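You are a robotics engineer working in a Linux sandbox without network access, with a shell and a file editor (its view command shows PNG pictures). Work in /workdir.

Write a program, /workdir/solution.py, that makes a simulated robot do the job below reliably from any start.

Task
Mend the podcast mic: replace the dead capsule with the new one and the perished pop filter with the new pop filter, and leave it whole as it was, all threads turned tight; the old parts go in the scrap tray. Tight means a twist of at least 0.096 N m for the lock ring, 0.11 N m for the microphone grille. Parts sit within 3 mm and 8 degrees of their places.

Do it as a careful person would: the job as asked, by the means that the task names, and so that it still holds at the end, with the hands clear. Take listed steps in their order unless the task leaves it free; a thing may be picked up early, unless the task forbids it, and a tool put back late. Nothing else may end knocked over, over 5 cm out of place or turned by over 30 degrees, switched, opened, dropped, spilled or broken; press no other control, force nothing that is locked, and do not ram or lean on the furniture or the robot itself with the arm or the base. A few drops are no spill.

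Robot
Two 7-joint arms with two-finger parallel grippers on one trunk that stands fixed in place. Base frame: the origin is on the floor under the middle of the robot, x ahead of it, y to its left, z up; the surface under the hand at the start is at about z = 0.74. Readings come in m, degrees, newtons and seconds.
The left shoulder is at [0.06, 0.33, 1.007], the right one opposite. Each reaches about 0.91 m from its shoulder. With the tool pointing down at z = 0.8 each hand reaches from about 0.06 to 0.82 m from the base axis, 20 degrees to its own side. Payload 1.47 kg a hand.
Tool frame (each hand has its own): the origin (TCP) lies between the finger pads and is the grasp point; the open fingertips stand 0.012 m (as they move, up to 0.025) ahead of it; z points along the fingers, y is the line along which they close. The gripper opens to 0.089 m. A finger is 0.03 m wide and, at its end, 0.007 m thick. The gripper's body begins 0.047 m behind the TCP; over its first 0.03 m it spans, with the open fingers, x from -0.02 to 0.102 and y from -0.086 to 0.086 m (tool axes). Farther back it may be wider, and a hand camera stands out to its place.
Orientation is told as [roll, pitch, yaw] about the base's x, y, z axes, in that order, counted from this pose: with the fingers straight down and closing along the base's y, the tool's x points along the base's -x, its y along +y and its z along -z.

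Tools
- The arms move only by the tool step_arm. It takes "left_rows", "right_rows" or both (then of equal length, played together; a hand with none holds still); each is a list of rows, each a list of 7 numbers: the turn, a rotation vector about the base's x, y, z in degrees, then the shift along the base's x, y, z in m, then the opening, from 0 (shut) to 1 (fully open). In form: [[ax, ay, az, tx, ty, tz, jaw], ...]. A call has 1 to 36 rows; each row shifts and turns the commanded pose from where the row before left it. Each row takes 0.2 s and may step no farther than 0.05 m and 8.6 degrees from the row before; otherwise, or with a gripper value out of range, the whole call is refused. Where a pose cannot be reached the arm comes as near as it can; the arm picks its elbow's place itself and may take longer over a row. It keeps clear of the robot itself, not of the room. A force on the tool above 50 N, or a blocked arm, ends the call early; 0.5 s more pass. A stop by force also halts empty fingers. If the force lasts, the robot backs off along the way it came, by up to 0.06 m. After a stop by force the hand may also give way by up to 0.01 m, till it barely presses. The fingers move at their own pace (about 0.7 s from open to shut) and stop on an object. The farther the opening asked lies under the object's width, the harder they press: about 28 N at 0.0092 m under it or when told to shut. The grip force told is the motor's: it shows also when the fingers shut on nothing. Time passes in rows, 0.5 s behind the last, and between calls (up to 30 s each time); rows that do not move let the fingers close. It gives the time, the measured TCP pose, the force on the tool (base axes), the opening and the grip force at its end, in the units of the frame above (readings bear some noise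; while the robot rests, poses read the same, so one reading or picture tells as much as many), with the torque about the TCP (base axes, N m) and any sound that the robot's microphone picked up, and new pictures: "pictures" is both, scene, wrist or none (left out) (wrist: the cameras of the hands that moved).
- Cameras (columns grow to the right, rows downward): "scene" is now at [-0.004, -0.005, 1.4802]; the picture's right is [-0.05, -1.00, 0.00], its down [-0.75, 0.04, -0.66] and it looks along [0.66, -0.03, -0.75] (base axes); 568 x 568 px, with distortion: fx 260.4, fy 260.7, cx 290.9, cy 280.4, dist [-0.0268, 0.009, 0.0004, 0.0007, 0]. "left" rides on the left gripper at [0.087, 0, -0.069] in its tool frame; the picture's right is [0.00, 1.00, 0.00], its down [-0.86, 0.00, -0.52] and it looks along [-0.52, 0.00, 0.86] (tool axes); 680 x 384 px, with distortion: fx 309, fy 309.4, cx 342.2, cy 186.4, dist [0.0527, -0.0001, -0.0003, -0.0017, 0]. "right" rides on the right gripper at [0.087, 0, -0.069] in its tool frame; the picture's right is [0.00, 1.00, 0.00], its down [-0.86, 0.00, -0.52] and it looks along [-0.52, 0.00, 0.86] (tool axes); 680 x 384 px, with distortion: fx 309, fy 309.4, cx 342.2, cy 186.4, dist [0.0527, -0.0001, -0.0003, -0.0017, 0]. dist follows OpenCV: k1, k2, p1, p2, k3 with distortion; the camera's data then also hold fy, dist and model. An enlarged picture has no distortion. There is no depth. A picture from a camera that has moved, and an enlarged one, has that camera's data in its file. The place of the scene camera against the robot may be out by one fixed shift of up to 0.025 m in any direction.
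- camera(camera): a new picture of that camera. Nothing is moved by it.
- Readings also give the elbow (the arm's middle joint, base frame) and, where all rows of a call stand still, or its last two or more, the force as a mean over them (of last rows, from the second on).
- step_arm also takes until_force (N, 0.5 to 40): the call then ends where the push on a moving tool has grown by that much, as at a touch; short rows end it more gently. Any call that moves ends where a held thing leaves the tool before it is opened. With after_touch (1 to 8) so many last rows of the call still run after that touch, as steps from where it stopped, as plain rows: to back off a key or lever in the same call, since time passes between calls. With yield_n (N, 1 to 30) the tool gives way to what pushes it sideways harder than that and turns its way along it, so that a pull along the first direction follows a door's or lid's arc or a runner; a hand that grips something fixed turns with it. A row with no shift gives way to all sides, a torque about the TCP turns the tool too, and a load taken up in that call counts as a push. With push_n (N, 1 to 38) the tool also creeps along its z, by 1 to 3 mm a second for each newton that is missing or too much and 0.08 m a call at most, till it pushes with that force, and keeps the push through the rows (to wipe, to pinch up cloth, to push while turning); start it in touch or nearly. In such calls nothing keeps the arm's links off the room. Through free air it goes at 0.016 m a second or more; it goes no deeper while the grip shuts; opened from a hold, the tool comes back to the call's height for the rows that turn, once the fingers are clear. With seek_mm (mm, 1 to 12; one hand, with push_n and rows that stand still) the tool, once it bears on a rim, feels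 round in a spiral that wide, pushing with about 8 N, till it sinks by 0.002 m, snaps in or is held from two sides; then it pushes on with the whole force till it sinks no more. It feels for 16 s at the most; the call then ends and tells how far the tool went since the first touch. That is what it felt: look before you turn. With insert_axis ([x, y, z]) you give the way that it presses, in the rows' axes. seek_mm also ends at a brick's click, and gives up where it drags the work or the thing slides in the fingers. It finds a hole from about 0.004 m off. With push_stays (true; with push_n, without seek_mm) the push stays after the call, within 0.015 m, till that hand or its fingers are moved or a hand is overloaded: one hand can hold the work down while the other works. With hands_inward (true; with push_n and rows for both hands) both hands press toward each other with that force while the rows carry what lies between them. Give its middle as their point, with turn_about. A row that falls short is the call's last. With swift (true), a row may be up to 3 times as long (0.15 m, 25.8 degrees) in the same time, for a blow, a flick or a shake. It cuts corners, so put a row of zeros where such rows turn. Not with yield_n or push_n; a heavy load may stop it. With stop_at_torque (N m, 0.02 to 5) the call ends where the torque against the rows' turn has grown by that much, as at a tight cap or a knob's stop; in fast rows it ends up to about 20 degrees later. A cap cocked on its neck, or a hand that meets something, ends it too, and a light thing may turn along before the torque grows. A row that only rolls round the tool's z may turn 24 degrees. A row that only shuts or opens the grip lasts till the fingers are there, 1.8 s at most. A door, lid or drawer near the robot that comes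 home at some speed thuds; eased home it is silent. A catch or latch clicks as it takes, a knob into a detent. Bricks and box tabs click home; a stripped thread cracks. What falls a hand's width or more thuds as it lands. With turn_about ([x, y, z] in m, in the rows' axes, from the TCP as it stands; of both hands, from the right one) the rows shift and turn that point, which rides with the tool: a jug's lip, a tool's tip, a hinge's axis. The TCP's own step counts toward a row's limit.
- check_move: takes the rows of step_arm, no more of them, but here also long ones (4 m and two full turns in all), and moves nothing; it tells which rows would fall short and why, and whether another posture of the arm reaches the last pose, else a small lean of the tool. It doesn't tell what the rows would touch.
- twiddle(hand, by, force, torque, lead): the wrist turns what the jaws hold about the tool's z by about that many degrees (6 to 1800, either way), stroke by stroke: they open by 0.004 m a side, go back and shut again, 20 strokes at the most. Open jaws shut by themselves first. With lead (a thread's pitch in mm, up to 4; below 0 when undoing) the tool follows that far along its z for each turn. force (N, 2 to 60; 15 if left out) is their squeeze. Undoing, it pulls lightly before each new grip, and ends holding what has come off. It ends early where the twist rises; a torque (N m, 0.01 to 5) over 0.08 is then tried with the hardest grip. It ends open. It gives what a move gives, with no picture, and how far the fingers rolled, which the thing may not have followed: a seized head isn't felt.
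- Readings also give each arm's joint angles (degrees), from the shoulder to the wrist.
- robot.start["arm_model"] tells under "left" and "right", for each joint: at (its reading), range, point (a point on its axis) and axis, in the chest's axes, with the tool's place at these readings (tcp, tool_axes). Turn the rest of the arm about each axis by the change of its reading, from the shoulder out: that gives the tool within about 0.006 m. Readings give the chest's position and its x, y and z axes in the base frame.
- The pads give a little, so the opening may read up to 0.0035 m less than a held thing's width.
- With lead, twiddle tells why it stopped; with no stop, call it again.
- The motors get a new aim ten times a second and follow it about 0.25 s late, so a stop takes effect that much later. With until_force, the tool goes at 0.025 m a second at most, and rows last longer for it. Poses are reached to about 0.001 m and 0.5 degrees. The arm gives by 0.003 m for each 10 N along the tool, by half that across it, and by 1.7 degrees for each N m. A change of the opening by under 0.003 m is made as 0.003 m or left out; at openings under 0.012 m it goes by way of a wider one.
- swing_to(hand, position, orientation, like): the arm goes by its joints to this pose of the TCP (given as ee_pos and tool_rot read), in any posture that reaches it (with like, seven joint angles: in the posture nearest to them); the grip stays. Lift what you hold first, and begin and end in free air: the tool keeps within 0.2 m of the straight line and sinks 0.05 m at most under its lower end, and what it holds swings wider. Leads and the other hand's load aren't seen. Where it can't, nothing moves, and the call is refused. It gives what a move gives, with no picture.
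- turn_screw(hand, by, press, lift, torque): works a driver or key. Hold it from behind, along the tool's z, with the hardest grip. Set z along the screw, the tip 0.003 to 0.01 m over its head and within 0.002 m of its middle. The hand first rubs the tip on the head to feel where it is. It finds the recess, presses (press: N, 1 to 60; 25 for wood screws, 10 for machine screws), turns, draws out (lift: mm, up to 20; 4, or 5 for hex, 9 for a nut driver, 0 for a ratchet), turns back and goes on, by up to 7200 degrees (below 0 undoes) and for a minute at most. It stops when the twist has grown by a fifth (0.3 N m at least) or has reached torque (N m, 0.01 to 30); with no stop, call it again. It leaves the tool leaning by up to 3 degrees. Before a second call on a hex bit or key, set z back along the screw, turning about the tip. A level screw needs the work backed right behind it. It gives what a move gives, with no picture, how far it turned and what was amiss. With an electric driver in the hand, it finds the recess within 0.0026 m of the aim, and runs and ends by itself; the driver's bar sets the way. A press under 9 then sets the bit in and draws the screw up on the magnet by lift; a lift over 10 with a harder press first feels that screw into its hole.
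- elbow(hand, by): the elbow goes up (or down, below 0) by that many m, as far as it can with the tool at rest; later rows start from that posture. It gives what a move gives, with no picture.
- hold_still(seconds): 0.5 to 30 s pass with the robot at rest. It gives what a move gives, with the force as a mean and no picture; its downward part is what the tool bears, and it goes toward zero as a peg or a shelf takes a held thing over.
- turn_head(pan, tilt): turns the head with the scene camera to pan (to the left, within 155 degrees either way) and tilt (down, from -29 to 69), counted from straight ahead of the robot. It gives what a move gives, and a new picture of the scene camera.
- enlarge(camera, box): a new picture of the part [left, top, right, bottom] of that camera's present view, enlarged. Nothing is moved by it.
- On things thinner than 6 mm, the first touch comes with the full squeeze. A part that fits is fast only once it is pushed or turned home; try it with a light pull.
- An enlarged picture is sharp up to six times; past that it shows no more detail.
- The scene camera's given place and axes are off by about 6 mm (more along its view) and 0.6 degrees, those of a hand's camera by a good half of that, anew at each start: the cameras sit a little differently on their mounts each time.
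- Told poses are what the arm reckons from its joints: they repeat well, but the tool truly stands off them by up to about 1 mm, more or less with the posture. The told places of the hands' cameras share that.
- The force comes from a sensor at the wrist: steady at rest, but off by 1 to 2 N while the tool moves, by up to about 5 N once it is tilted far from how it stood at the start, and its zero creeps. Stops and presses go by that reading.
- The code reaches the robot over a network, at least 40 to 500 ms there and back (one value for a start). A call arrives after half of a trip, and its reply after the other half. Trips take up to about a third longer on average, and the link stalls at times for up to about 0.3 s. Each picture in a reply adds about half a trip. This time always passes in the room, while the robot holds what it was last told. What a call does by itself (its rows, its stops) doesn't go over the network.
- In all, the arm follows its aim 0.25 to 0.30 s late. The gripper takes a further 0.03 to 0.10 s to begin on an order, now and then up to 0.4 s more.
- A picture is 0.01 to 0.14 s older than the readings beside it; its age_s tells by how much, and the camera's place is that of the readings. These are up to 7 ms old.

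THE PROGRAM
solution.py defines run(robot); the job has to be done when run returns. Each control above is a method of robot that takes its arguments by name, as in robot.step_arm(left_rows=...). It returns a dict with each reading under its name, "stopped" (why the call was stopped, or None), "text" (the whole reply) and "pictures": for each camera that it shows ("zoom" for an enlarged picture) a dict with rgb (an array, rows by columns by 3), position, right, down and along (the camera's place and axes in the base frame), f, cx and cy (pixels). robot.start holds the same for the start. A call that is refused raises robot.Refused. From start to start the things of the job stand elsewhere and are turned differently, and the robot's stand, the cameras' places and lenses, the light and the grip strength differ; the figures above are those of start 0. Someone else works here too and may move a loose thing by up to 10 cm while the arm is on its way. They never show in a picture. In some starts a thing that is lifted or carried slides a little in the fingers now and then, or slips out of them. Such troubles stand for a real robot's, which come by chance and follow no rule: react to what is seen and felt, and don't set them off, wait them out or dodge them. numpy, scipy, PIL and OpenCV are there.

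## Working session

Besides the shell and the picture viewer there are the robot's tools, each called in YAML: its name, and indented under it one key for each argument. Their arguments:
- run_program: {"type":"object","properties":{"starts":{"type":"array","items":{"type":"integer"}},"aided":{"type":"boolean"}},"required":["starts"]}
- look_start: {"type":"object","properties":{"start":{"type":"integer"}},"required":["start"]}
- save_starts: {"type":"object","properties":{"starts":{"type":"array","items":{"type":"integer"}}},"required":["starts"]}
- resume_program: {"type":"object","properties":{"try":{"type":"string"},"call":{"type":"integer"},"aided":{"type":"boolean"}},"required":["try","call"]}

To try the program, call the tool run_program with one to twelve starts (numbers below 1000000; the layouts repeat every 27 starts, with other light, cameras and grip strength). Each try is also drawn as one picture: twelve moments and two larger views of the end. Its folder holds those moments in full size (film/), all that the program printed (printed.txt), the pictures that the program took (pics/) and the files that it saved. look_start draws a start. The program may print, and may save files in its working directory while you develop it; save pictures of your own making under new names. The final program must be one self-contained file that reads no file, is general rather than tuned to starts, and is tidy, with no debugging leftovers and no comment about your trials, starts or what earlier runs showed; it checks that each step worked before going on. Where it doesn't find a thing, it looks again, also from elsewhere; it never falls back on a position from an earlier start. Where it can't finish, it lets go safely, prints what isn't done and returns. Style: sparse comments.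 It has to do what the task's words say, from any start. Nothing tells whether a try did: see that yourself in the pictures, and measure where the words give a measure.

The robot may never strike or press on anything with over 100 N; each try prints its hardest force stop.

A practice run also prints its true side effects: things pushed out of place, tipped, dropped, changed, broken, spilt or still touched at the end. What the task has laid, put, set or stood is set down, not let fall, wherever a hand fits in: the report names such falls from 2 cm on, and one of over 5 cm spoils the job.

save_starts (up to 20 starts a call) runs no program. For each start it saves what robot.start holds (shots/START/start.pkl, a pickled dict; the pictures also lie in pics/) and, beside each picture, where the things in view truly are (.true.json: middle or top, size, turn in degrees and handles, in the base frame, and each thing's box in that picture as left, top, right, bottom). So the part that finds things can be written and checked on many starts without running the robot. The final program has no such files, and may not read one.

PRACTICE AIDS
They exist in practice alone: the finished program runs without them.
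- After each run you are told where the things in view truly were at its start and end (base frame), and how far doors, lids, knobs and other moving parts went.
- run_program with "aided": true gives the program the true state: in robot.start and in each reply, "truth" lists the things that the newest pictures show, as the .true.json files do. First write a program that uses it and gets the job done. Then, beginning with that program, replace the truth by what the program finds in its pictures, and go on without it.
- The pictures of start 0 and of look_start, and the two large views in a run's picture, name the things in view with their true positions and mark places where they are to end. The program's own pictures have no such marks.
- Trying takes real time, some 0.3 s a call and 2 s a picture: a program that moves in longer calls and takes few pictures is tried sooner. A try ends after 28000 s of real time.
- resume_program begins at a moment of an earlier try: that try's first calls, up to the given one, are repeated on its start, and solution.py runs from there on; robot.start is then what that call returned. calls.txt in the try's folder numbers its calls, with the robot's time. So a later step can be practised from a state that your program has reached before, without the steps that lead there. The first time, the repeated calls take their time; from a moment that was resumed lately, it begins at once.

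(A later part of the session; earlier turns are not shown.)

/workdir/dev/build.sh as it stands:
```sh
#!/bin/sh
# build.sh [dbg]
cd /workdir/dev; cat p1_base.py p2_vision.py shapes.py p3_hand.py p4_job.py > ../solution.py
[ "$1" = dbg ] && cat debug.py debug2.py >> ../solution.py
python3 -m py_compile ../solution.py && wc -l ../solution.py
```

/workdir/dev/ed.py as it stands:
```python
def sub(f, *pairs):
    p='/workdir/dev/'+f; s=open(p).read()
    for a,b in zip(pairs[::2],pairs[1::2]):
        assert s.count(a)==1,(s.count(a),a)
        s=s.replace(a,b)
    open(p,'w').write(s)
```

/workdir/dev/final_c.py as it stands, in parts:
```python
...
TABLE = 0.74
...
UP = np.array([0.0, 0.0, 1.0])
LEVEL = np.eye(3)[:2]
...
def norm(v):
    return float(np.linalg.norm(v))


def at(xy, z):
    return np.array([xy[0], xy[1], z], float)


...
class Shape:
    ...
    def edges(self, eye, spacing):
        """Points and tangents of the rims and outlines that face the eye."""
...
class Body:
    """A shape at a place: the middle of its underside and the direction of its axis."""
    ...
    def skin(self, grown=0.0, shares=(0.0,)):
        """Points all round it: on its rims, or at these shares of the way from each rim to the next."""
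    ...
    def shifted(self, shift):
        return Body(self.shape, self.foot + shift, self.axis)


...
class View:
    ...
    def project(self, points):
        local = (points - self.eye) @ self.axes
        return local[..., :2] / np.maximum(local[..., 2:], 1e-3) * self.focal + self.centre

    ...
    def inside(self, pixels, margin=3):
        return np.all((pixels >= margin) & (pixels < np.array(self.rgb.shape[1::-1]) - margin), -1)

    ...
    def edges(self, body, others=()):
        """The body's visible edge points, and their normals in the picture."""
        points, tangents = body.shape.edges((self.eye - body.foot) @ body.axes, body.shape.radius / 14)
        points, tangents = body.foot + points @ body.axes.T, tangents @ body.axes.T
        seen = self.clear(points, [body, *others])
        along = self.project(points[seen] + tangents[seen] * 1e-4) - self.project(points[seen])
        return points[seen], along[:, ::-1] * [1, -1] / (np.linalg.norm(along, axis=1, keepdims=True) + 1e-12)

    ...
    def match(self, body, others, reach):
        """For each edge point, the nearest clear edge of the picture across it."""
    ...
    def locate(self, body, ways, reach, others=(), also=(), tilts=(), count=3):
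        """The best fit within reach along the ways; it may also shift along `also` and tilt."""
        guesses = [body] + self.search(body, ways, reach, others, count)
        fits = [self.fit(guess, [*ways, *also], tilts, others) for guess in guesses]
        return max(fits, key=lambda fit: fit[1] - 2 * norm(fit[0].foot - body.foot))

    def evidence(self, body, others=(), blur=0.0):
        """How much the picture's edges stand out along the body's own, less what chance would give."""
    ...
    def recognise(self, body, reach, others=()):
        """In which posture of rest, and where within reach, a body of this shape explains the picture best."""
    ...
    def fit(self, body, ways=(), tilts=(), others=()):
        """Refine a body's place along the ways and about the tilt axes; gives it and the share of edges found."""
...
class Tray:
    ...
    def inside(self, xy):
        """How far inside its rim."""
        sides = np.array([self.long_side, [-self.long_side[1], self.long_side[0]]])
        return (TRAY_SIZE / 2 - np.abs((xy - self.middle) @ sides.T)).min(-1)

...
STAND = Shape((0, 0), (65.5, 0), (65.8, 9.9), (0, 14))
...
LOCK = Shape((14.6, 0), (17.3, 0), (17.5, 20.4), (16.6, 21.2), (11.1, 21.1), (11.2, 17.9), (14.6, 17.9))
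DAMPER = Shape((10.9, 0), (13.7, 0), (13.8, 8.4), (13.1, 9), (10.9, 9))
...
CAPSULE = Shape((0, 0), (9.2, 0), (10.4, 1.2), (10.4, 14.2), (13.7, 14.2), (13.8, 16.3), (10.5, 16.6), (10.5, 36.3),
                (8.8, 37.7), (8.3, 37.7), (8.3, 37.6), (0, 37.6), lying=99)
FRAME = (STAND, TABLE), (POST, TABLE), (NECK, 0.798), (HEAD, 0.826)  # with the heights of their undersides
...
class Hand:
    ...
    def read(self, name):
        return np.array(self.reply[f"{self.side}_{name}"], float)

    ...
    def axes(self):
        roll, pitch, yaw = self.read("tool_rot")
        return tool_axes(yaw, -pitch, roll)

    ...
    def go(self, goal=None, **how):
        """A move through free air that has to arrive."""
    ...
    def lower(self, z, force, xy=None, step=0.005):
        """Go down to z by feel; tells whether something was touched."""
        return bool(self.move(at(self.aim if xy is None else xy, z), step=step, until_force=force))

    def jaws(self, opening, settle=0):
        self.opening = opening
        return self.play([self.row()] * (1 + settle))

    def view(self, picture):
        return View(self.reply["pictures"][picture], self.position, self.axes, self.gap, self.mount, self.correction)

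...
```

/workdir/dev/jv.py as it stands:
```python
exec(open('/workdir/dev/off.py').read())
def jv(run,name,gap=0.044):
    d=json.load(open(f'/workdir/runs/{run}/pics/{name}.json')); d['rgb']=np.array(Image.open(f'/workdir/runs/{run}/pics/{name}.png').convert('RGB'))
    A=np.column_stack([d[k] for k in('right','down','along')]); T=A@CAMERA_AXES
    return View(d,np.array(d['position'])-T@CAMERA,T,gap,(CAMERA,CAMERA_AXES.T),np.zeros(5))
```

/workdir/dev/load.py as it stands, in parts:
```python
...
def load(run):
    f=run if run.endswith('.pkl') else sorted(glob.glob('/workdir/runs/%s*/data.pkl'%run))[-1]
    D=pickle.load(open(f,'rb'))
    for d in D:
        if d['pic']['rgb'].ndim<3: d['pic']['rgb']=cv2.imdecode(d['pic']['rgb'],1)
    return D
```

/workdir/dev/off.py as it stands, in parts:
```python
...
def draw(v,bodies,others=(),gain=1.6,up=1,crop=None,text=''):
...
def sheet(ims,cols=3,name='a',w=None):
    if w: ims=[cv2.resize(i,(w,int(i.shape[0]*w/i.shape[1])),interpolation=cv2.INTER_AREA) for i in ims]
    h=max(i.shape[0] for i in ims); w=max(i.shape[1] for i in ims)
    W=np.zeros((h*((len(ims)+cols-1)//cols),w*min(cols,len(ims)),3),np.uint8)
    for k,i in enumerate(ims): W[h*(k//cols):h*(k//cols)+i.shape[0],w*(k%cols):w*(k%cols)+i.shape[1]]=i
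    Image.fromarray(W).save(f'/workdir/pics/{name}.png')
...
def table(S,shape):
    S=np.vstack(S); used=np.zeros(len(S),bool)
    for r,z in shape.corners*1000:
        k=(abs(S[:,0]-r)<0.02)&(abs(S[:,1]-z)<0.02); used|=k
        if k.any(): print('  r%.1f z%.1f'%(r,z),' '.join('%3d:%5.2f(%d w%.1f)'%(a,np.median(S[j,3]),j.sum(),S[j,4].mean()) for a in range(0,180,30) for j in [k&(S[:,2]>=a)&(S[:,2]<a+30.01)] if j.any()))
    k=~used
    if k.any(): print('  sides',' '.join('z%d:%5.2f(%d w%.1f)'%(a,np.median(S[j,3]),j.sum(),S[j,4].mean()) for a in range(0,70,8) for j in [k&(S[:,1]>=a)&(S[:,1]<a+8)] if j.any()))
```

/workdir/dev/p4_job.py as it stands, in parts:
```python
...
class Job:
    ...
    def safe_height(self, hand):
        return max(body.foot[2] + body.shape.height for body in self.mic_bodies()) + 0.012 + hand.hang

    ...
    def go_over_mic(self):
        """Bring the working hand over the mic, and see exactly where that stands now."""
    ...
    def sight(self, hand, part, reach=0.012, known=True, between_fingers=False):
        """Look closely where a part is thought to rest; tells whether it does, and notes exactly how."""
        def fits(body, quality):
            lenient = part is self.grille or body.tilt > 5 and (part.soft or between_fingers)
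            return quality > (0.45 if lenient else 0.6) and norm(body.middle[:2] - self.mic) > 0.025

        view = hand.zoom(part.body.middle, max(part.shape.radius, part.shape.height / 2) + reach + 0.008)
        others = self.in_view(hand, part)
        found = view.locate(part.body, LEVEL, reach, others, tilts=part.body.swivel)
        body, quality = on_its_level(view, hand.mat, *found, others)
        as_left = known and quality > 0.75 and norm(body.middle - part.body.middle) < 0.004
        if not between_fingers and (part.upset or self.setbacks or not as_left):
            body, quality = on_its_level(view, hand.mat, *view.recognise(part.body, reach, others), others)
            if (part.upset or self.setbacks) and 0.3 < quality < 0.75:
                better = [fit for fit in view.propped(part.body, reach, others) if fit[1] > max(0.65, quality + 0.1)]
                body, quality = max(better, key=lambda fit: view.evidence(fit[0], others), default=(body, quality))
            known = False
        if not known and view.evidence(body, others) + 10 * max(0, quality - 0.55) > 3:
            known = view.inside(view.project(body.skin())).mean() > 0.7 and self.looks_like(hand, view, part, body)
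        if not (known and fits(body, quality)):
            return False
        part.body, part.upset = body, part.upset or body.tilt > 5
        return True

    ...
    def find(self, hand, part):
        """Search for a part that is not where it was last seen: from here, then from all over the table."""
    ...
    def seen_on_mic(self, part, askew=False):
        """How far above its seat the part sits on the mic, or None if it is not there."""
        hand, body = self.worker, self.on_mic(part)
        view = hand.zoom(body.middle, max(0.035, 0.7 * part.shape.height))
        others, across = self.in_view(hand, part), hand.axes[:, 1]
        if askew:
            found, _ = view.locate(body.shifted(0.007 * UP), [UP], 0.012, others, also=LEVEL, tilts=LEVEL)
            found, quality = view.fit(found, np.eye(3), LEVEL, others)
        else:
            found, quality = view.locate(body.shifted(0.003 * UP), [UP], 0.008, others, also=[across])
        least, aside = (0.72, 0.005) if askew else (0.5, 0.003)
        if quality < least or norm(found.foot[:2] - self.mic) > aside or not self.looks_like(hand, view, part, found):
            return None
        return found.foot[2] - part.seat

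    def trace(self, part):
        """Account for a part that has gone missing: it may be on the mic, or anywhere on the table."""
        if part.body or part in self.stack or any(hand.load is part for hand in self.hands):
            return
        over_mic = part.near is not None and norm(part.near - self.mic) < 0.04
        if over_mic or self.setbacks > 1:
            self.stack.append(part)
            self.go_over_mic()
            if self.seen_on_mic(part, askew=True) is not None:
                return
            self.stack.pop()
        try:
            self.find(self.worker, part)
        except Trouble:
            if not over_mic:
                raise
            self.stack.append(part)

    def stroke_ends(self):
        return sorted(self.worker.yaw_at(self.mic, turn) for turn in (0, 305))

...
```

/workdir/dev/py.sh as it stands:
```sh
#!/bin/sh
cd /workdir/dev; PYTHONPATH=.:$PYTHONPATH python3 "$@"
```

```bash
cd /workdir/dev; cat > /tmp/t1.py <<'EOF'
exec(open('/workdir/dev/jv.py').read())
import time
v=jv('076_start39','187_zoom',0.05)
h,w=v.rgb.shape[:2]
ray=v.axes@np.array([*(np.array([w/2,h/2])-v.centre)/v.focal,1])
p=v.eye+ray*(TABLE+0.0105-v.eye[2])/ray[2]
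print(p, v.rgb.shape, v.focal, v.centre)
for d in [(0,0),(0.01,0),(-0.01,0),(-0.02,0),(-0.03,0),(0,0.01),(0,-0.01)]:
    b=Body(LOCK,at(p[:2]+np.array(d),TABLE))
    t=time.time()
    f,q=v.recognise(b,0.015,[])
    print(d,f.middle,f.tilt,q,v.evidence(f,[]),v.inside(v.project(f.skin())).mean(),len(v.edges(f)[0]),time.time()-t)
EOF
./py.sh /tmp/t1.py; python3 -c "
import json;print(json.load(open('/workdir/runs/076_start39/pics/187_zoom.json')))"
```

```text
[ 0.36 -0.25  0.75] (385, 680, 3) [1299.9 1299.9] [271.8 775.2]
(0, 0) [ 0.34 -0.24  0.76] 90.0 0.3006863992922554 -0.8630777303992277 1.0 217 3.1285011768341064
(0.01, 0) [ 0.36 -0.25  0.76] 90.0 0.18121149677313692 -1.0675210778338389 1.0 160 2.9859824180603027
(-0.01, 0) [ 0.34 -0.27  0.76] 90.0 0.5664371450695447 0.9386461027285594 1.0 275 3.0008199214935303
(-0.02, 0) [ 0.34 -0.26  0.76] 90.0 0.5688586548987165 0.716350292541617 1.0 275 2.818425178527832
(-0.03, 0) [ 0.32 -0.24  0.76] 90.0 0.8668781912247708 1.643946033715317 0.2857142857142857 54 2.007375717163086
(0, 0.01) [ 0.34 -0.24  0.76] 90.0 0.30099540162932514 -0.8187869487250072 1.0 218 2.90206241607666
(0, -0.01) [ 0.34 -0.25  0.75] 0.0 0.2765005147580765 -0.8259164236256722 1.0 227 2.9028987884521484
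{'position': [0.3158, -0.2648, 1.0702], 'right': [0.0934, 0.9956, -0.0032], 'down': [0.8533, -0.0784, 0.5155], 'along': [0.513, -0.0508, -0.8569], 'f': 1299.9, 'cx': 271.8, 'cy': 775.2, 'age_s': 0.026}
```

```bash
cd /workdir/dev; cat > /tmp/t2.py <<'EOF'
exec(open('/workdir/dev/jv.py').read())
v0=jv('076_start39','168_zoom',0.05); v=jv('076_start39','169_zoom',0.05)
h,w=v0.rgb.shape[:2]
ray=v0.axes@np.array([*(np.array([w/2,h/2])-v0.centre)/v0.focal,1])
p=v0.eye+ray*(TABLE+0.007-v0.eye[2])/ray[2]
print(p,v.tcp)
st,q=v0.locate(Body(STAND,at(p,TABLE)),LEVEL,0.02,count=3); print(st.foot*1000,q)
mic=v.tcp[:2]
others=[Body(s,at(mic,z)) for s,z in FRAME]+[Body(CAPSULE,at(mic,.836)),Body(DAMPER,at(mic,.8526))]
body=Body(LOCK,at(mic,.844))
found, q1 = v.locate(body.shifted(0.007 * UP), [UP], 0.012, others, also=LEVEL, tilts=LEVEL)
f2, q2 = v.fit(found, np.eye(3), LEVEL, others)
print((found.foot-body.foot)*1000,found.tilt,q1,(f2.foot-body.foot)*1000,f2.tilt,q2)
sheet([draw(v,[found],others,gain=1.3),draw(v,[f2],others,gain=1.3)],2)
EOF
./py.sh /tmp/t2.py
```

```text
[ 0.48 -0.02  0.75] [ 0.48 -0.02  0.93]
[483.19 -25.39 740.  ] 0.5530106197684812
[-0.12 -0.85 13.31] 3.5872075879298246 0.649393437694706 [-0.64 -2.18 14.77] 7.970504196714884 0.7239255308875255
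```

View /workdir/pics/a.png

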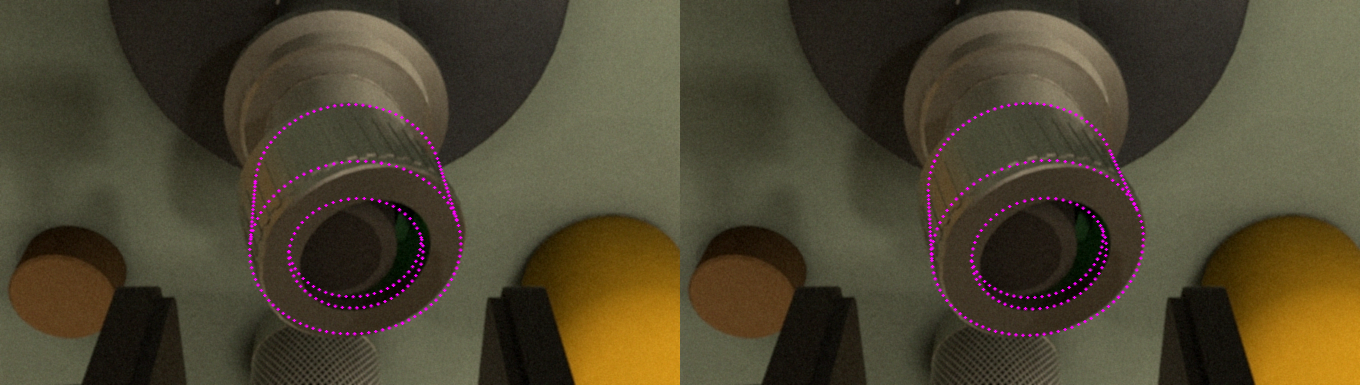

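```bash
cd /workdir/dev; cat debug.py | head -80; cat load.py; grep -h "ev" ../runs/0[5-7]*/printed.txt | head -20
```

```text
# ---- debug layer ----
import pickle as _pickle, sys as _sys, time as _time, traceback as _tb, builtins as _b
class Spy:
    def __init__(s, robot):
        s.r = robot; s.start = robot.start; s.Refused = robot.Refused; s.truth = {}; s.now = {}; s.data = []; s.n = 0
        s.log = open('log.txt', 'w'); s.t = 0; s.last = robot.start; s.up('start', {}, robot.start); s.cpu = _time.process_time()
    def note(s, *a):
        s.log.write('# ' + ' '.join(str(np.round(x, 4).tolist()) if isinstance(x, (np.ndarray, float)) else str(x) for x in a) + '\n'); s.log.flush()
    def where(s):
        f = _sys._getframe(2); names = []
        while f:
            if f.f_code.co_name not in ('<lambda>', 'call', 'run', '_run', '<module>', 'play', 'up') and 'solution' in f.f_code.co_filename: names.append(f.f_code.co_name)
            f = f.f_back
        return '<'.join(names[:6])
    def up(s, name, k, r):
        t = r.get('truth')
        if t is not None:
            s.now = {x['name']: x for x in (t['things'] if isinstance(t, dict) else t)}; s.truth.update(s.now)
        s.t = r.get('t', s.t); s.last = {**s.last, **{a: b for a, b in r.items() if a != 'pictures'}}
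        side = 'left' if 'left_rows' in k or k.get('hand') == 'left' or k.get('camera') == 'left' else 'right'
        d = ''
        for key, v in k.items():
            if key.endswith('_rows'):
                a = np.array(v); d += ' n%d turn%s shift%s jaw%.4f' % (len(a), np.round(a[:, :3].sum(0), 1).tolist(), np.round(a[:, 3:6].sum(0) * 1000, 1).tolist(), a[-1, 6] * 0.089)
            elif key not in ('hand', 'camera'): d += ' %s=%s' % (key, v)
        L = s.last; g = lambda n: L.get(side + '_' + n)
        line = '%d %.1f %s %s%s' % (s.n, s.t, name, side[0].upper(), d)
        if name not in ('camera', 'enlarge'):
            line += ' -> p%s r%s F%s M%s gap%s g%s j%s' % (g('ee_pos'), g('tool_rot'), g('ft_force'), g('moment'), g('finger_gap'), g('gripper_force'), [round(x) for x in g('joint angles')])
        if r.get('stopped'): line += ' STOP ' + str(r['stopped'])
        extra = {a: r[a] for a in r if a not in s.start and 'joints allow' not in a and 'mean' not in a and not any(w in a for w in ('taken', 'times'))}
        if extra and name != 'start': line += ' EXTRA ' + str(extra)
        for cam, p in (r.get('pictures') or {}).items():
            line += ' pic%d' % len(s.data)
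            s.data.append(dict(tag=s.where() + ' ' + cam, pic=p, truth=dict(s.now), all=dict(s.truth), side=side, pos=np.array(g('ee_pos')), rot=np.array(g('tool_rot')), gap=g('finger_gap'), t=s.t, call=s.n))
        s.log.write(line.replace(', ', ',') + ' @' + s.where() + '\n'); s.log.flush(); s.n += 1
        return r
    def __getattr__(s, n):
        def call(**k): return s.up(n, k, getattr(s.r, n)(**k))
        return call
    def save(s):
        for d in s.data:
            d['pic'] = {**d['pic'], 'rgb': cv2.imencode('.png', d['pic']['rgb'])[1]}
        _pickle.dump(s.data, open('data.pkl', 'wb'))
_view = Hand.view
def _hview(self, picture):
    self.robot.data[-1].update(mount=self.mount, correction=self.correction.copy(), mat=getattr(self, 'mat', None)); return _view(self, picture)
Hand.view = _hview
_run = run
def run(robot):
    global SPY
    SPY = Spy(robot)
    try:
        _run(SPY)
    except Exception:
        print(_tb.format_exc()[-1500:]); SPY.note(_tb.format_exc())
    print('t %.0f calls %d cpu %.0f' % (SPY.t, SPY.n, _time.process_time() - SPY.cpu)); SPY.save()
import pickle,glob,cv2,numpy as np
def load(run):
    f=run if run.endswith('.pkl') else sorted(glob.glob('/workdir/runs/%s*/data.pkl'%run))[-1]
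    D=pickle.load(open(f,'rb'))
    for d in D:
        if d['pic']['rgb'].ndim<3: d['pic']['rgb']=cv2.imdecode(d['pic']['rgb'],1)
    return D
```

```bash
cd /workdir/dev; nproc; ls ../runs/*/data.pkl | tail -30 | tr '\n' ' '; cat > /tmp/t3.py <<'EOF'
exec(open('/workdir/dev/off.py').read())
D=load('072_start17')
d=[d for d in D if d['tag'].startswith('zoom<sight')][0]
print(d['tag'],list(d['all'].keys())); print(d['all'][list(d['all'].keys())[3]])
EOF
./py.sh /tmp/t3.py; cat debug2.py | head -60
```

```text
2
../runs/057_start11/data.pkl ../runs/058_start11/data.pkl ../runs/059_start11/data.pkl ../runs/060_start11/data.pkl ../runs/061_start12/data.pkl ../runs/061_start13/data.pkl ../runs/061_start14/data.pkl ../runs/061_start15/data.pkl ../runs/062_start15/data.pkl ../runs/062_start16/data.pkl ../runs/062_start17/data.pkl ../runs/062_start18/data.pkl ../runs/062_start19/data.pkl ../runs/063_start17/data.pkl ../runs/063_start18/data.pkl ../runs/063_start19/data.pkl ../runs/064_start1/data.pkl ../runs/064_start6/data.pkl ../runs/064_start9/data.pkl ../runs/065_start1/data.pkl ../runs/065_start6/data.pkl ../runs/065_start9/data.pkl ../runs/066_start19/data.pkl ../runs/067_start19/data.pkl ../runs/069_start23/data.pkl ../runs/070_start23/data.pkl ../runs/072_start17/data.pkl ../runs/072_start26/data.pkl ../runs/073_start17/data.pkl ../runs/074_start17/data.pkl zoom<sight<g<spot<survey<g zoom ['podcast mic', 'new capsule', 'new pop filter', 'foam windshield', 'microphone grille', 'scrap', 'spares board', 'scrap tray', 'red tour t-shirt']
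{'name': 'foam windshield', 'centre': [0.675, -0.074, 0.875], 'size': [0.058, 0.056, 0.057], 'yaw': -47.0, 'tilt': 0, 'foot_top_z': [0.846, 0.903]}

_TN = {'grille': 'microphone grille'}
def _truth(part):
    t = SPY.now.get(_TN.get(part.name, part.name))
    return t
def _wrap(cls, name, after):
    f = getattr(cls, name)
    def g(self, *a, **k):
        try: r = f(self, *a, **k)
        except Trouble as e:
            SPY.note('!!', name, 'raised', e); raise
        try: after(self, r, *a, **k)
        except Exception as e: SPY.note('debug error', name, repr(e))
        return r
    setattr(cls, name, g)
_Q = []
def _loc(self, r, body, *a, **k): _Q.append('q%.2f d%s t%.1f' % (r[1], np.round((r[0].foot - body.foot) * 1000, 1).tolist(), r[0].tilt))
_wrap(View, 'locate', _loc)
_wrap(View, 'recognise', lambda s, r, body, reach, others=(): _Q.append('REC %s q%.2f e%.1f' % (r[0].posture, r[1], s.evidence(r[0], others))))
def _ll(self, r, hand, view, part, body):
    c = view.colours_of(body, self.in_view(hand, part)) - hand.mat
    _Q.append('col%s n%d %s' % (np.round(np.median(c, 0).astype(float), 2).tolist() if len(c) else None, len(c), r))
_wrap(Job, 'looks_like', _ll)
def _q():
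    s = ' | '.join(_Q); _Q.clear(); return s
def _err(part, body):
    t = _truth(part)
    if t is None or body is None: return 'truth? ' + ('unseen' if t is None else str((t['centre'], t['tilt'])))
    return 'err%s tilt%s' % (np.round((body.middle - t['centre']) * 1000, 1).tolist(), t['tilt'])
_wrap(Job, 'sight', lambda s, r, hand, part, *a, **k: SPY.note('SIGHT', part.name, r, part.body.posture, round(bearing(part.body.axis)), part.body.middle, _err(part, part.body), _q()))
_wrap(Job, 'inspect', lambda s, r, hand: SPY.note('INSPECT', hand.load.name, r, 'held', np.round(hand.held.foot * 1000, 1), _err(hand.load, hand.carried), _q()))
_wrap(Job, 'seen_on_mic', lambda s, r, part, *a, **k: SPY.note('ONMIC', part.name, r, _err(part, s.on_mic(part)), _q()))
def _mic(s):
    t = SPY.now.get('podcast mic'); return 'true %s yaw %s' % (t['centre'], t['yaw']) if t else ''
_wrap(Job, 'go_over_mic', lambda s, r: SPY.note('MIC', s.mic, _mic(s), _q()))
_wrap(Job, 'calibrate', lambda s, r, hand: SPY.note('CALIB', hand.side, hand.correction * 1000, s.mic, _mic(s), _q()))
_wrap(Job, 'survey', lambda s, r: SPY.note('SURVEY mic', s.mic, 'tray', s.tray, *[h.mat.astype(float) for h in s.hands]))
_wrap(Job, 'screw', lambda s, r, part: SPY.note('SCREW', part.name, r))
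def _park(s, r, hand, *a):
    SPY.data.append(dict(tag='map', pic=dict(rgb=np.dstack([s.free * np.uint8(200)] * 3)), call=SPY.n))
_wrap(Job, 'park', _park)
_cal = calibrate
def calibrate(*a, **k):
    r = _cal(*a, **k); _Q.append('apart %s' % (np.round((r[1][0].foot - r[1][1].foot)[:2] * 1000, 1))); return r
_att = Job.attempt
def _attempt(self, step, *a):
    SPY.note('==== STEP', step.__name__, *[p.name for p in a], 't', SPY.t, 'call', SPY.n); return _att(self, step, *a)
Job.attempt = _attempt
_STATES = {}
def _b2(b): return None if b is None else (b.foot.tolist(), b.axis.tolist())
def _state(j):
    return dict(mic=None if j.mic is None else np.array(j.mic).tolist(), tray=j.tray and (float(j.tray.doubt), j.tray.middle.tolist(), j.tray.long_side.tolist()), worker=j.worker and j.worker.side,
        free=np.packbits(j.free).tobytes(), stack=[p.name for p in j.stack], parts={p.name: (_b2(p.body), None if p.near is None else list(p.near)) for p in j.parts},
        hands=[dict(correction=h.correction.tolist(), mat=None if h.mat is None else h.mat.tolist(), resting=h.resting, load=h.load and h.load.name, held=_b2(h.held) if h.load else None, opening=float(h.opening)) for h in j.hands])
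_att2 = Job.attempt
def _attempt2(self, step, *a):
    _STATES[SPY.n - 1] = (step.__name__, [p.name for p in a], _state(self)); _pickle.dump(_STATES, open('states.pkl', 'wb'))
    return _att2(self, step, *a)
Job.attempt = _attempt2
```

```bash
cd /workdir/dev; grep -h "SIGHT.*REC" ../runs/0[67]*/log.txt | python3 -c "
import sys,re
rows=[]
for l in sys.stdin:
    m=re.match(r'# SIGHT (.*?) (True|False) (\w+) .*?(err\[.*?\]|truth\?).*REC (\w+) q([\d.]+) e(-?[\d.inf]+)',l)
    if m: rows.append(m.groups())
print(len(rows))
t=[r for r in rows if r[1]=='True']
t.sort(key=lambda r:float(r[6]))
for r in t[:25]: print(r)
print()
f=[r for r in rows if r[1]=='False']
f.sort(key=lambda r:-float(r[6]))
for r in f[:25]: print(r)
"
```

```text
647
('lock ring', 'True', 'lying', 'err[1.5, 0.5, 0.2]', 'lying', '0.54', '1.3')
('lock ring', 'True', 'lying', 'err[-254.1, 234.9, -96.1]', 'lying', '0.35', '1.3')
('perished pop filter', 'True', 'lying', 'err[-11.5, 575.4, -116.0]', 'lying', '0.61', '1.6')
('new pop filter', 'True', 'upright', 'err[148.3, 39.1, -131.0]', 'upright', '0.53', '2.0')
('new pop filter', 'True', 'upright', 'err[147.7, 39.7, -131.0]', 'upright', '0.50', '2.1')
('new pop filter', 'True', 'upright', 'err[147.9, 38.2, -131.0]', 'upright', '0.55', '2.2')
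('new pop filter', 'True', 'lying', 'err[28.9, -62.3, -122.0]', 'lying', '0.46', '2.3')
('new pop filter', 'True', 'upright', 'err[147.4, 38.6, -131.0]', 'upright', '0.57', '2.4')
('lock ring', 'True', 'lying', 'err[0.5, 0.2, -1.0]', 'lying', '0.49', '2.4')
('resonator cap', 'True', 'upright', 'err[-0.8, 0.9, -7.7]', 'upright', '0.62', '2.7')
('resonator cap', 'True', 'upright', 'err[-0.3, 1.0, -7.7]', 'upright', '0.61', '2.8')
('resonator cap', 'True', 'upright', 'err[-0.1, 1.2, -7.7]', 'upright', '0.61', '2.9')
('new pop filter', 'True', 'lying', 'err[44.1, -48.0, -122.0]', 'lying', '0.47', '2.9')
('resonator cap', 'True', 'lying', 'err[-70.8, -3.8, 11.7]', 'lying', '0.61', '3.0')
('resonator cap', 'True', 'lying', 'err[-70.9, -4.0, 11.7]', 'lying', '0.61', '3.2')
('resonator cap', 'True', 'lying', 'err[267.8, 148.1, 0.5]', 'lying', '0.61', '3.2')
('resonator cap', 'True', 'lying', 'err[-1.2, 0.2, 0.5]', 'lying', '0.65', '3.3')
('resonator cap', 'True', 'lying', 'err[270.8, 148.1, 0.5]', 'lying', '0.62', '3.4')
('resonator cap', 'True', 'lying', 'err[99.1, -52.5, 8.5]', 'lying', '0.72', '3.6')
('resonator cap', 'True', 'lying', 'err[265.6, 148.7, 0.5]', 'lying', '0.63', '3.6')
('resonator cap', 'True', 'lying', 'err[258.9, 138.0, 0.5]', 'lying', '0.65', '3.8')
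('lock ring', 'True', 'lying', 'err[-0.4, 1.0, -0.5]', 'lying', '0.80', '3.8')
('resonator cap', 'True', 'lying', 'err[273.5, 150.3, 0.5]', 'lying', '0.75', '4.1')
('resonator cap', 'True', 'lying', 'err[251.9, 152.2, 0.5]', 'lying', '0.86', '4.2')
('new pop filter', 'True', 'upright', 'err[5.2, -5.4, 0.0]', 'upright', '0.56', '4.4')

('grille', 'False', 'upright', 'err[120.0, 176.0, 750.5]', 'lying', '0.65', '4.9')
('grille', 'False', 'upright', 'err[120.0, 176.0, 750.5]', 'lying', '0.71', '4.8')
('grille', 'False', 'upright', 'err[120.0, 176.0, 750.5]', 'upright', '0.55', '4.7')
('grille', 'False', 'upright', 'err[120.0, 179.0, 750.5]', 'lying', '0.71', '4.7')
('grille', 'False', 'upright', 'err[120.0, 179.0, 750.5]', 'upright', '0.49', '4.6')
('grille', 'False', 'upright', 'err[120.0, 176.0, 750.5]', 'upright', '0.54', '4.5')
('grille', 'False', 'upright', 'err[120.0, 176.0, 750.5]', 'upright', '0.51', '4.5')
('new capsule', 'False', 'upright', 'err[-3.3, -0.4, 5.9]', 'upright', '0.58', '4.1')
('resonator cap', 'False', 'upright', 'err[265.0, 75.0, -7.7]', 'lying', '0.56', '4.1')
('resonator cap', 'False', 'lying', 'err[270.8, 148.1, 0.5]', 'lying', '0.58', '3.8')
('grille', 'False', 'upright', 'err[606.0, 182.0, 750.5]', 'lying', '0.27', '3.8')
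('grille', 'False', 'upright', 'err[576.0, 50.0, 750.5]', 'flipped', '0.21', '3.7')
('perished pop filter', 'False', 'upright', 'err[141.0, 177.0, -125.0]', 'lying', '0.67', '3.5')
('grille', 'False', 'upright', 'err[576.0, 53.0, 750.5]', 'flipped', '0.22', '3.4')
('grille', 'False', 'upright', 'err[576.0, 50.0, 750.5]', 'flipped', '0.21', '3.4')
('grille', 'False', 'upright', 'err[567.0, -25.0, 750.5]', 'lying', '0.47', '3.4')
('grille', 'False', 'upright', 'err[273.8, 170.7, 761.7]', 'upright', '0.31', '3.3')
('grille', 'False', 'upright', 'err[273.8, 170.7, 761.7]', 'upright', '0.31', '3.3')
('perished pop filter', 'False', 'upright', 'err[144.0, 177.0, -125.0]', 'lying', '0.64', '3.3')
('grille', 'False', 'upright', 'err[292.9, 139.6, 761.7]', 'upright', '0.18', '3.1')
('grille', 'False', 'upright', 'err[273.8, 167.7, 761.7]', 'upright', '0.25', '3.1')
('grille', 'False', 'upright', 'err[579.0, 47.0, 750.5]', 'flipped', '0.23', '3.1')
('grille', 'False', 'upright', 'err[567.0, -28.0, 750.5]', 'lying', '0.47', '3.1')
('resonator cap', 'False', 'lying', 'err[272.3, 152.2, 0.5]', 'lying', '0.56', '3.0')
('grille', 'False', 'upright', 'err[244.8, 161.8, 761.7]', 'lying', '0.32', '3.0')
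```

```bash
cd /workdir/dev; grep -h "SIGHT.*REC" ../runs/0[67]*/log.txt | python3 -c "
import sys,re,numpy as np
rows=[]
for l in sys.stdin:
    m=re.match(r'# SIGHT (.*?) (True|False) (\w+) .*?err\[(.*?)\].*REC (\w+) q([\d.]+) e(-?[\d.inf]+)',l)
    if m:
        g=m.groups(); e=np.array(eval(g[3])); rows.append((g[0],g[1],g[4],float(g[5]),float(g[6]),np.linalg.norm(e)))
t=[r for r in rows if r[1]=='True' and r[5]<12]
print(len(t))
for name in set(r[0] for r in t):
  for post in ('upright','lying','flipped'):
    e=sorted((r[4],r[3]) for r in t if r[0]==name and r[2]==post)
    if e: print(name,post,len(e),e[:6],'median',e[len(e)//2])
"
```

```text
102
resonator cap upright 7 [(2.7, 0.62), (2.8, 0.61), (2.9, 0.61), (6.7, 0.98), (6.8, 0.97), (7.2, 0.97)] median (6.7, 0.98)
resonator cap lying 1 [(3.3, 0.65)] median (3.3, 0.65)
new pop filter upright 13 [(4.4, 0.56), (6.0, 0.57), (6.8, 0.97), (7.4, 0.81), (7.5, 0.98), (7.5, 0.98)] median (7.8, 0.76)
new pop filter lying 6 [(7.3, 0.87), (7.7, 0.96), (8.3, 0.92), (8.4, 0.91), (8.4, 0.92), (9.0, 0.93)] median (8.4, 0.91)
new pop filter flipped 2 [(9.0, 0.9), (9.7, 0.94)] median (9.7, 0.94)
damping ring upright 6 [(7.1, 0.97), (7.5, 0.97), (8.8, 0.99), (8.8, 0.99), (9.1, 0.97), (9.5, 0.99)] median (8.8, 0.99)
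perished pop filter upright 3 [(6.8, 0.98), (6.9, 0.99), (7.3, 0.99)] median (6.9, 0.99)
foam windshield upright 10 [(5.8, 0.97), (7.2, 0.98), (7.3, 0.96), (7.4, 0.94), (7.5, 0.95), (7.5, 0.95)] median (7.5, 0.95)
foam windshield lying 6 [(6.6, 0.88), (7.0, 0.93), (7.2, 0.89), (7.3, 0.87), (7.7, 0.85), (8.5, 0.81)] median (7.3, 0.87)
dead capsule upright 2 [(4.8, 0.8), (7.6, 0.9)] median (7.6, 0.9)
dead capsule lying 5 [(6.4, 0.88), (6.5, 0.88), (6.5, 0.9), (6.6, 0.89), (6.7, 0.89)] median (6.5, 0.9)
lock ring upright 4 [(5.2, 0.8), (5.3, 0.87), (6.5, 0.87), (6.7, 0.89)] median (6.5, 0.87)
lock ring lying 9 [(1.3, 0.54), (2.4, 0.49), (3.8, 0.8), (4.8, 0.85), (5.3, 0.84), (6.0, 0.83)] median (5.3, 0.84)
new capsule upright 14 [(6.5, 0.75), (8.3, 0.76), (8.3, 0.87), (8.5, 0.88), (8.6, 0.85), (8.7, 0.84)] median (9.2, 0.87)
new capsule lying 8 [(5.5, 0.85), (5.6, 0.88), (6.5, 0.88), (6.6, 0.73), (6.8, 0.83), (8.0, 0.86)] median (6.8, 0.83)
new capsule flipped 2 [(7.0, 0.92), (7.5, 0.96)] median (7.5, 0.96)
grille upright 4 [(7.0, 0.67), (7.1, 0.69), (7.9, 0.7), (8.2, 0.71)] median (7.9, 0.7)
```

```bash
cd /workdir/dev; mkdir -p bak6; cp p*.py shapes.py bak6/; cat > /tmp/e.py <<'EOF'
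from ed import sub
sub('p4_job.py',
'''        if not known and view.evidence(body, others) + 10 * max(0, quality - 0.55) > 3:''',
'''        if not known and view.evidence(body, others) + np.clip(10 * (quality - 0.55), 0, 0.7) > 3:''',
'''        least, aside = (0.72, 0.005) if askew else (0.5, 0.003)''',
'''        least, aside = (0.65, 0.005) if askew else (0.5, 0.003)''',
'''    def trace(self, part):
''',
'''    def felt_on_mic(self, part):
        """Whether the fingers meet a rigid part at its place on the mic; they right it if it is cocked."""
        hand = self.worker
        met = hand.lower(part.seat + part.hold, 6, self.mic)
        if not met:
            hand.jaws(part.squeeze)
            met = hand.gap > part.width - 0.004
            hand.jaws(part.wide)
        hand.go(at(self.mic, self.safe_height(hand)), step=0.015)
        return met

    def trace(self, part):
''',
'''            self.stack.append(part)
            self.go_over_mic()
            if self.seen_on_mic(part, askew=True) is not None:
                return
''',
'''            self.stack.append(part)
            self.worker.opening = part.wide
            self.go_over_mic()
            if self.seen_on_mic(part, askew=True) is not None if part.soft else self.felt_on_mic(part):
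                return
''',
'''            if not over_mic:
                raise
''',
'''            if not (over_mic and part.soft):
                raise
''')
EOF
./py.sh /tmp/e.py && ./build.sh dbg && awk 'length>120' p4_job.py; grep -n "def trace" -A22 p4_job.py
```

```text
1695 ../solution.py
514:    def trace(self, part):
515-        """Account for a part that has gone missing: it may be on the mic, or anywhere on the table."""
516-        if part.body or part in self.stack or any(hand.load is part for hand in self.hands):
517-            return
518-        over_mic = part.near is not None and norm(part.near - self.mic) < 0.04
519-        if over_mic or self.setbacks > 1:
520-            self.stack.append(part)
521-            self.worker.opening = part.wide
522-            self.go_over_mic()
523-            if self.seen_on_mic(part, askew=True) is not None if part.soft else self.felt_on_mic(part):
524-                return
525-            self.stack.pop()
526-        try:
527-            self.find(self.worker, part)
528-        except Trouble:
529-            if not (over_mic and part.soft):
530-                raise
531-            self.stack.append(part)
532-
533-    def stroke_ends(self):
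534-        return sorted(self.worker.yaw_at(self.mic, turn) for turn in (0, 305))
535-
536-    def regrip(self, part, yaw):
```

```bash
cd /workdir/dev; cat > /tmp/e.py <<'EOF'
import re
s=open('p4_job.py').read()
a=s.index('    def felt_on_mic(self, part):'); b=s.index('    def stroke_ends(self):')
new='''    def is_on_mic(self, part):
        """Look for a soft part at its place there; feel for a rigid one, which also rights it if it is cocked."""
        hand = self.worker
        hand.opening = part.wide
        self.go_over_mic()
        if part.soft:
            return self.seen_on_mic(part, askew=True) is not None
        met = hand.lower(part.seat + part.hold, 6, self.mic)
        if not met:
            hand.jaws(part.squeeze)
            met = hand.gap > part.width - 0.004
            hand.jaws(part.wide)
        hand.go(at(self.mic, self.safe_height(hand)), step=0.015)
        return met

    def trace(self, part):
        """Account for a part that has gone missing: it may be on the mic, or anywhere on the table."""
        in_doubt = self.setbacks > 1
        if part.body or any(hand.load is part for hand in self.hands):
            return
        if part in self.stack:
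            if part.soft or not in_doubt:
                return
            self.stack.remove(part)
        over_mic = part.near is not None and norm(part.near - self.mic) < 0.04
        if over_mic or in_doubt:
            self.stack.append(part)
            if self.is_on_mic(part):
                return
            self.stack.pop()
        part.upset = True
        try:
            self.find(self.worker, part)
        except Trouble:
            if not (over_mic and part.soft):
                raise
            self.stack.append(part)

'''
open('p4_job.py','w').write(s[:a]+new+s[b:])
EOF
./py.sh /tmp/e.py && ./build.sh dbg && awk 'length>120' p4_job.py
```

```text
1703 ../solution.py
```

```bash
cd /workdir/dev; cat > /tmp/e.py <<'EOF'
from ed import sub
sub('p4_job.py',
'''            self.stack.remove(part)
        over_mic''','''            self.stack.remove(part)
            part.upset = True
        over_mic''',
'''            self.stack.pop()
        part.upset = True
''','''            self.stack.pop()
''')
EOF
./py.sh /tmp/e.py && ./build.sh dbg && awk 'length>120' p4_job.py; python3 -m pyflakes ../solution.py 2>&1 | head
```

```text
1703 ../solution.py
python3.13: No module named pyflakes
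```

run_program:
  starts: [39]
  aided: true

```text
start 39: the program ran to its end; ended at 722 s after 430 calls; force stops 0; side effects: none; picture: runs/077_start39/film.png
truly, at the start (base frame, m): podcast mic middle [0.48, -0.022, 0.795], turned -39.0 degrees; new capsule middle [0.582, -0.273, 0.765], turned -163.0 degrees; new pop filter middle [0.612, -0.206, 0.755], turned -3.0 degrees; foam windshield middle [0.48, -0.022, 0.875], turned -39.0 degrees; microphone grille middle [0.48, -0.022, 0.86], turned -39.0 degrees; scrap top [0.557, 0.282, 0.744], turned -71.0 degrees; scrap tray middle [0.557, 0.282, 0.752], turned -71.0 degrees; spares board middle [0.577, -0.301, 0.745], turned -85.0 degrees
truly, at the end (base frame, m): podcast mic middle [0.48, -0.022, 0.795], turned -39.0 degrees; foam windshield middle [0.48, -0.022, 0.875], turned -11.0 degrees; microphone grille middle [0.48, -0.022, 0.86], turned 95.0 degrees; dead capsule middle [0.568, 0.258, 0.763], turned -25.0 degrees; perished pop filter middle [0.549, 0.305, 0.753], turned 35.0 degrees; scrap top [0.557, 0.282, 0.744], turned -71.0 degrees; scrap tray middle [0.557, 0.282, 0.752], turned -71.0 degrees; spares board middle [0.577, -0.301, 0.745], turned -85.0 degrees; red tour t-shirt middle [0.55, 0.701, 0.781], its own corners (two of the hem, then the upper outer ends) [[0.414, 0.745, 0.742], [0.55, 0.719, 0.741], [0.464, 0.624, 0.743], [0.48, 0.779, 0.741]], the middle of its top edge [0.689, 0.692, 0.749], 13% lying open
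Trouble: the foam windshield has shifted in the fingers
The mic is mended.
t 722 calls 431 cpu 53
```

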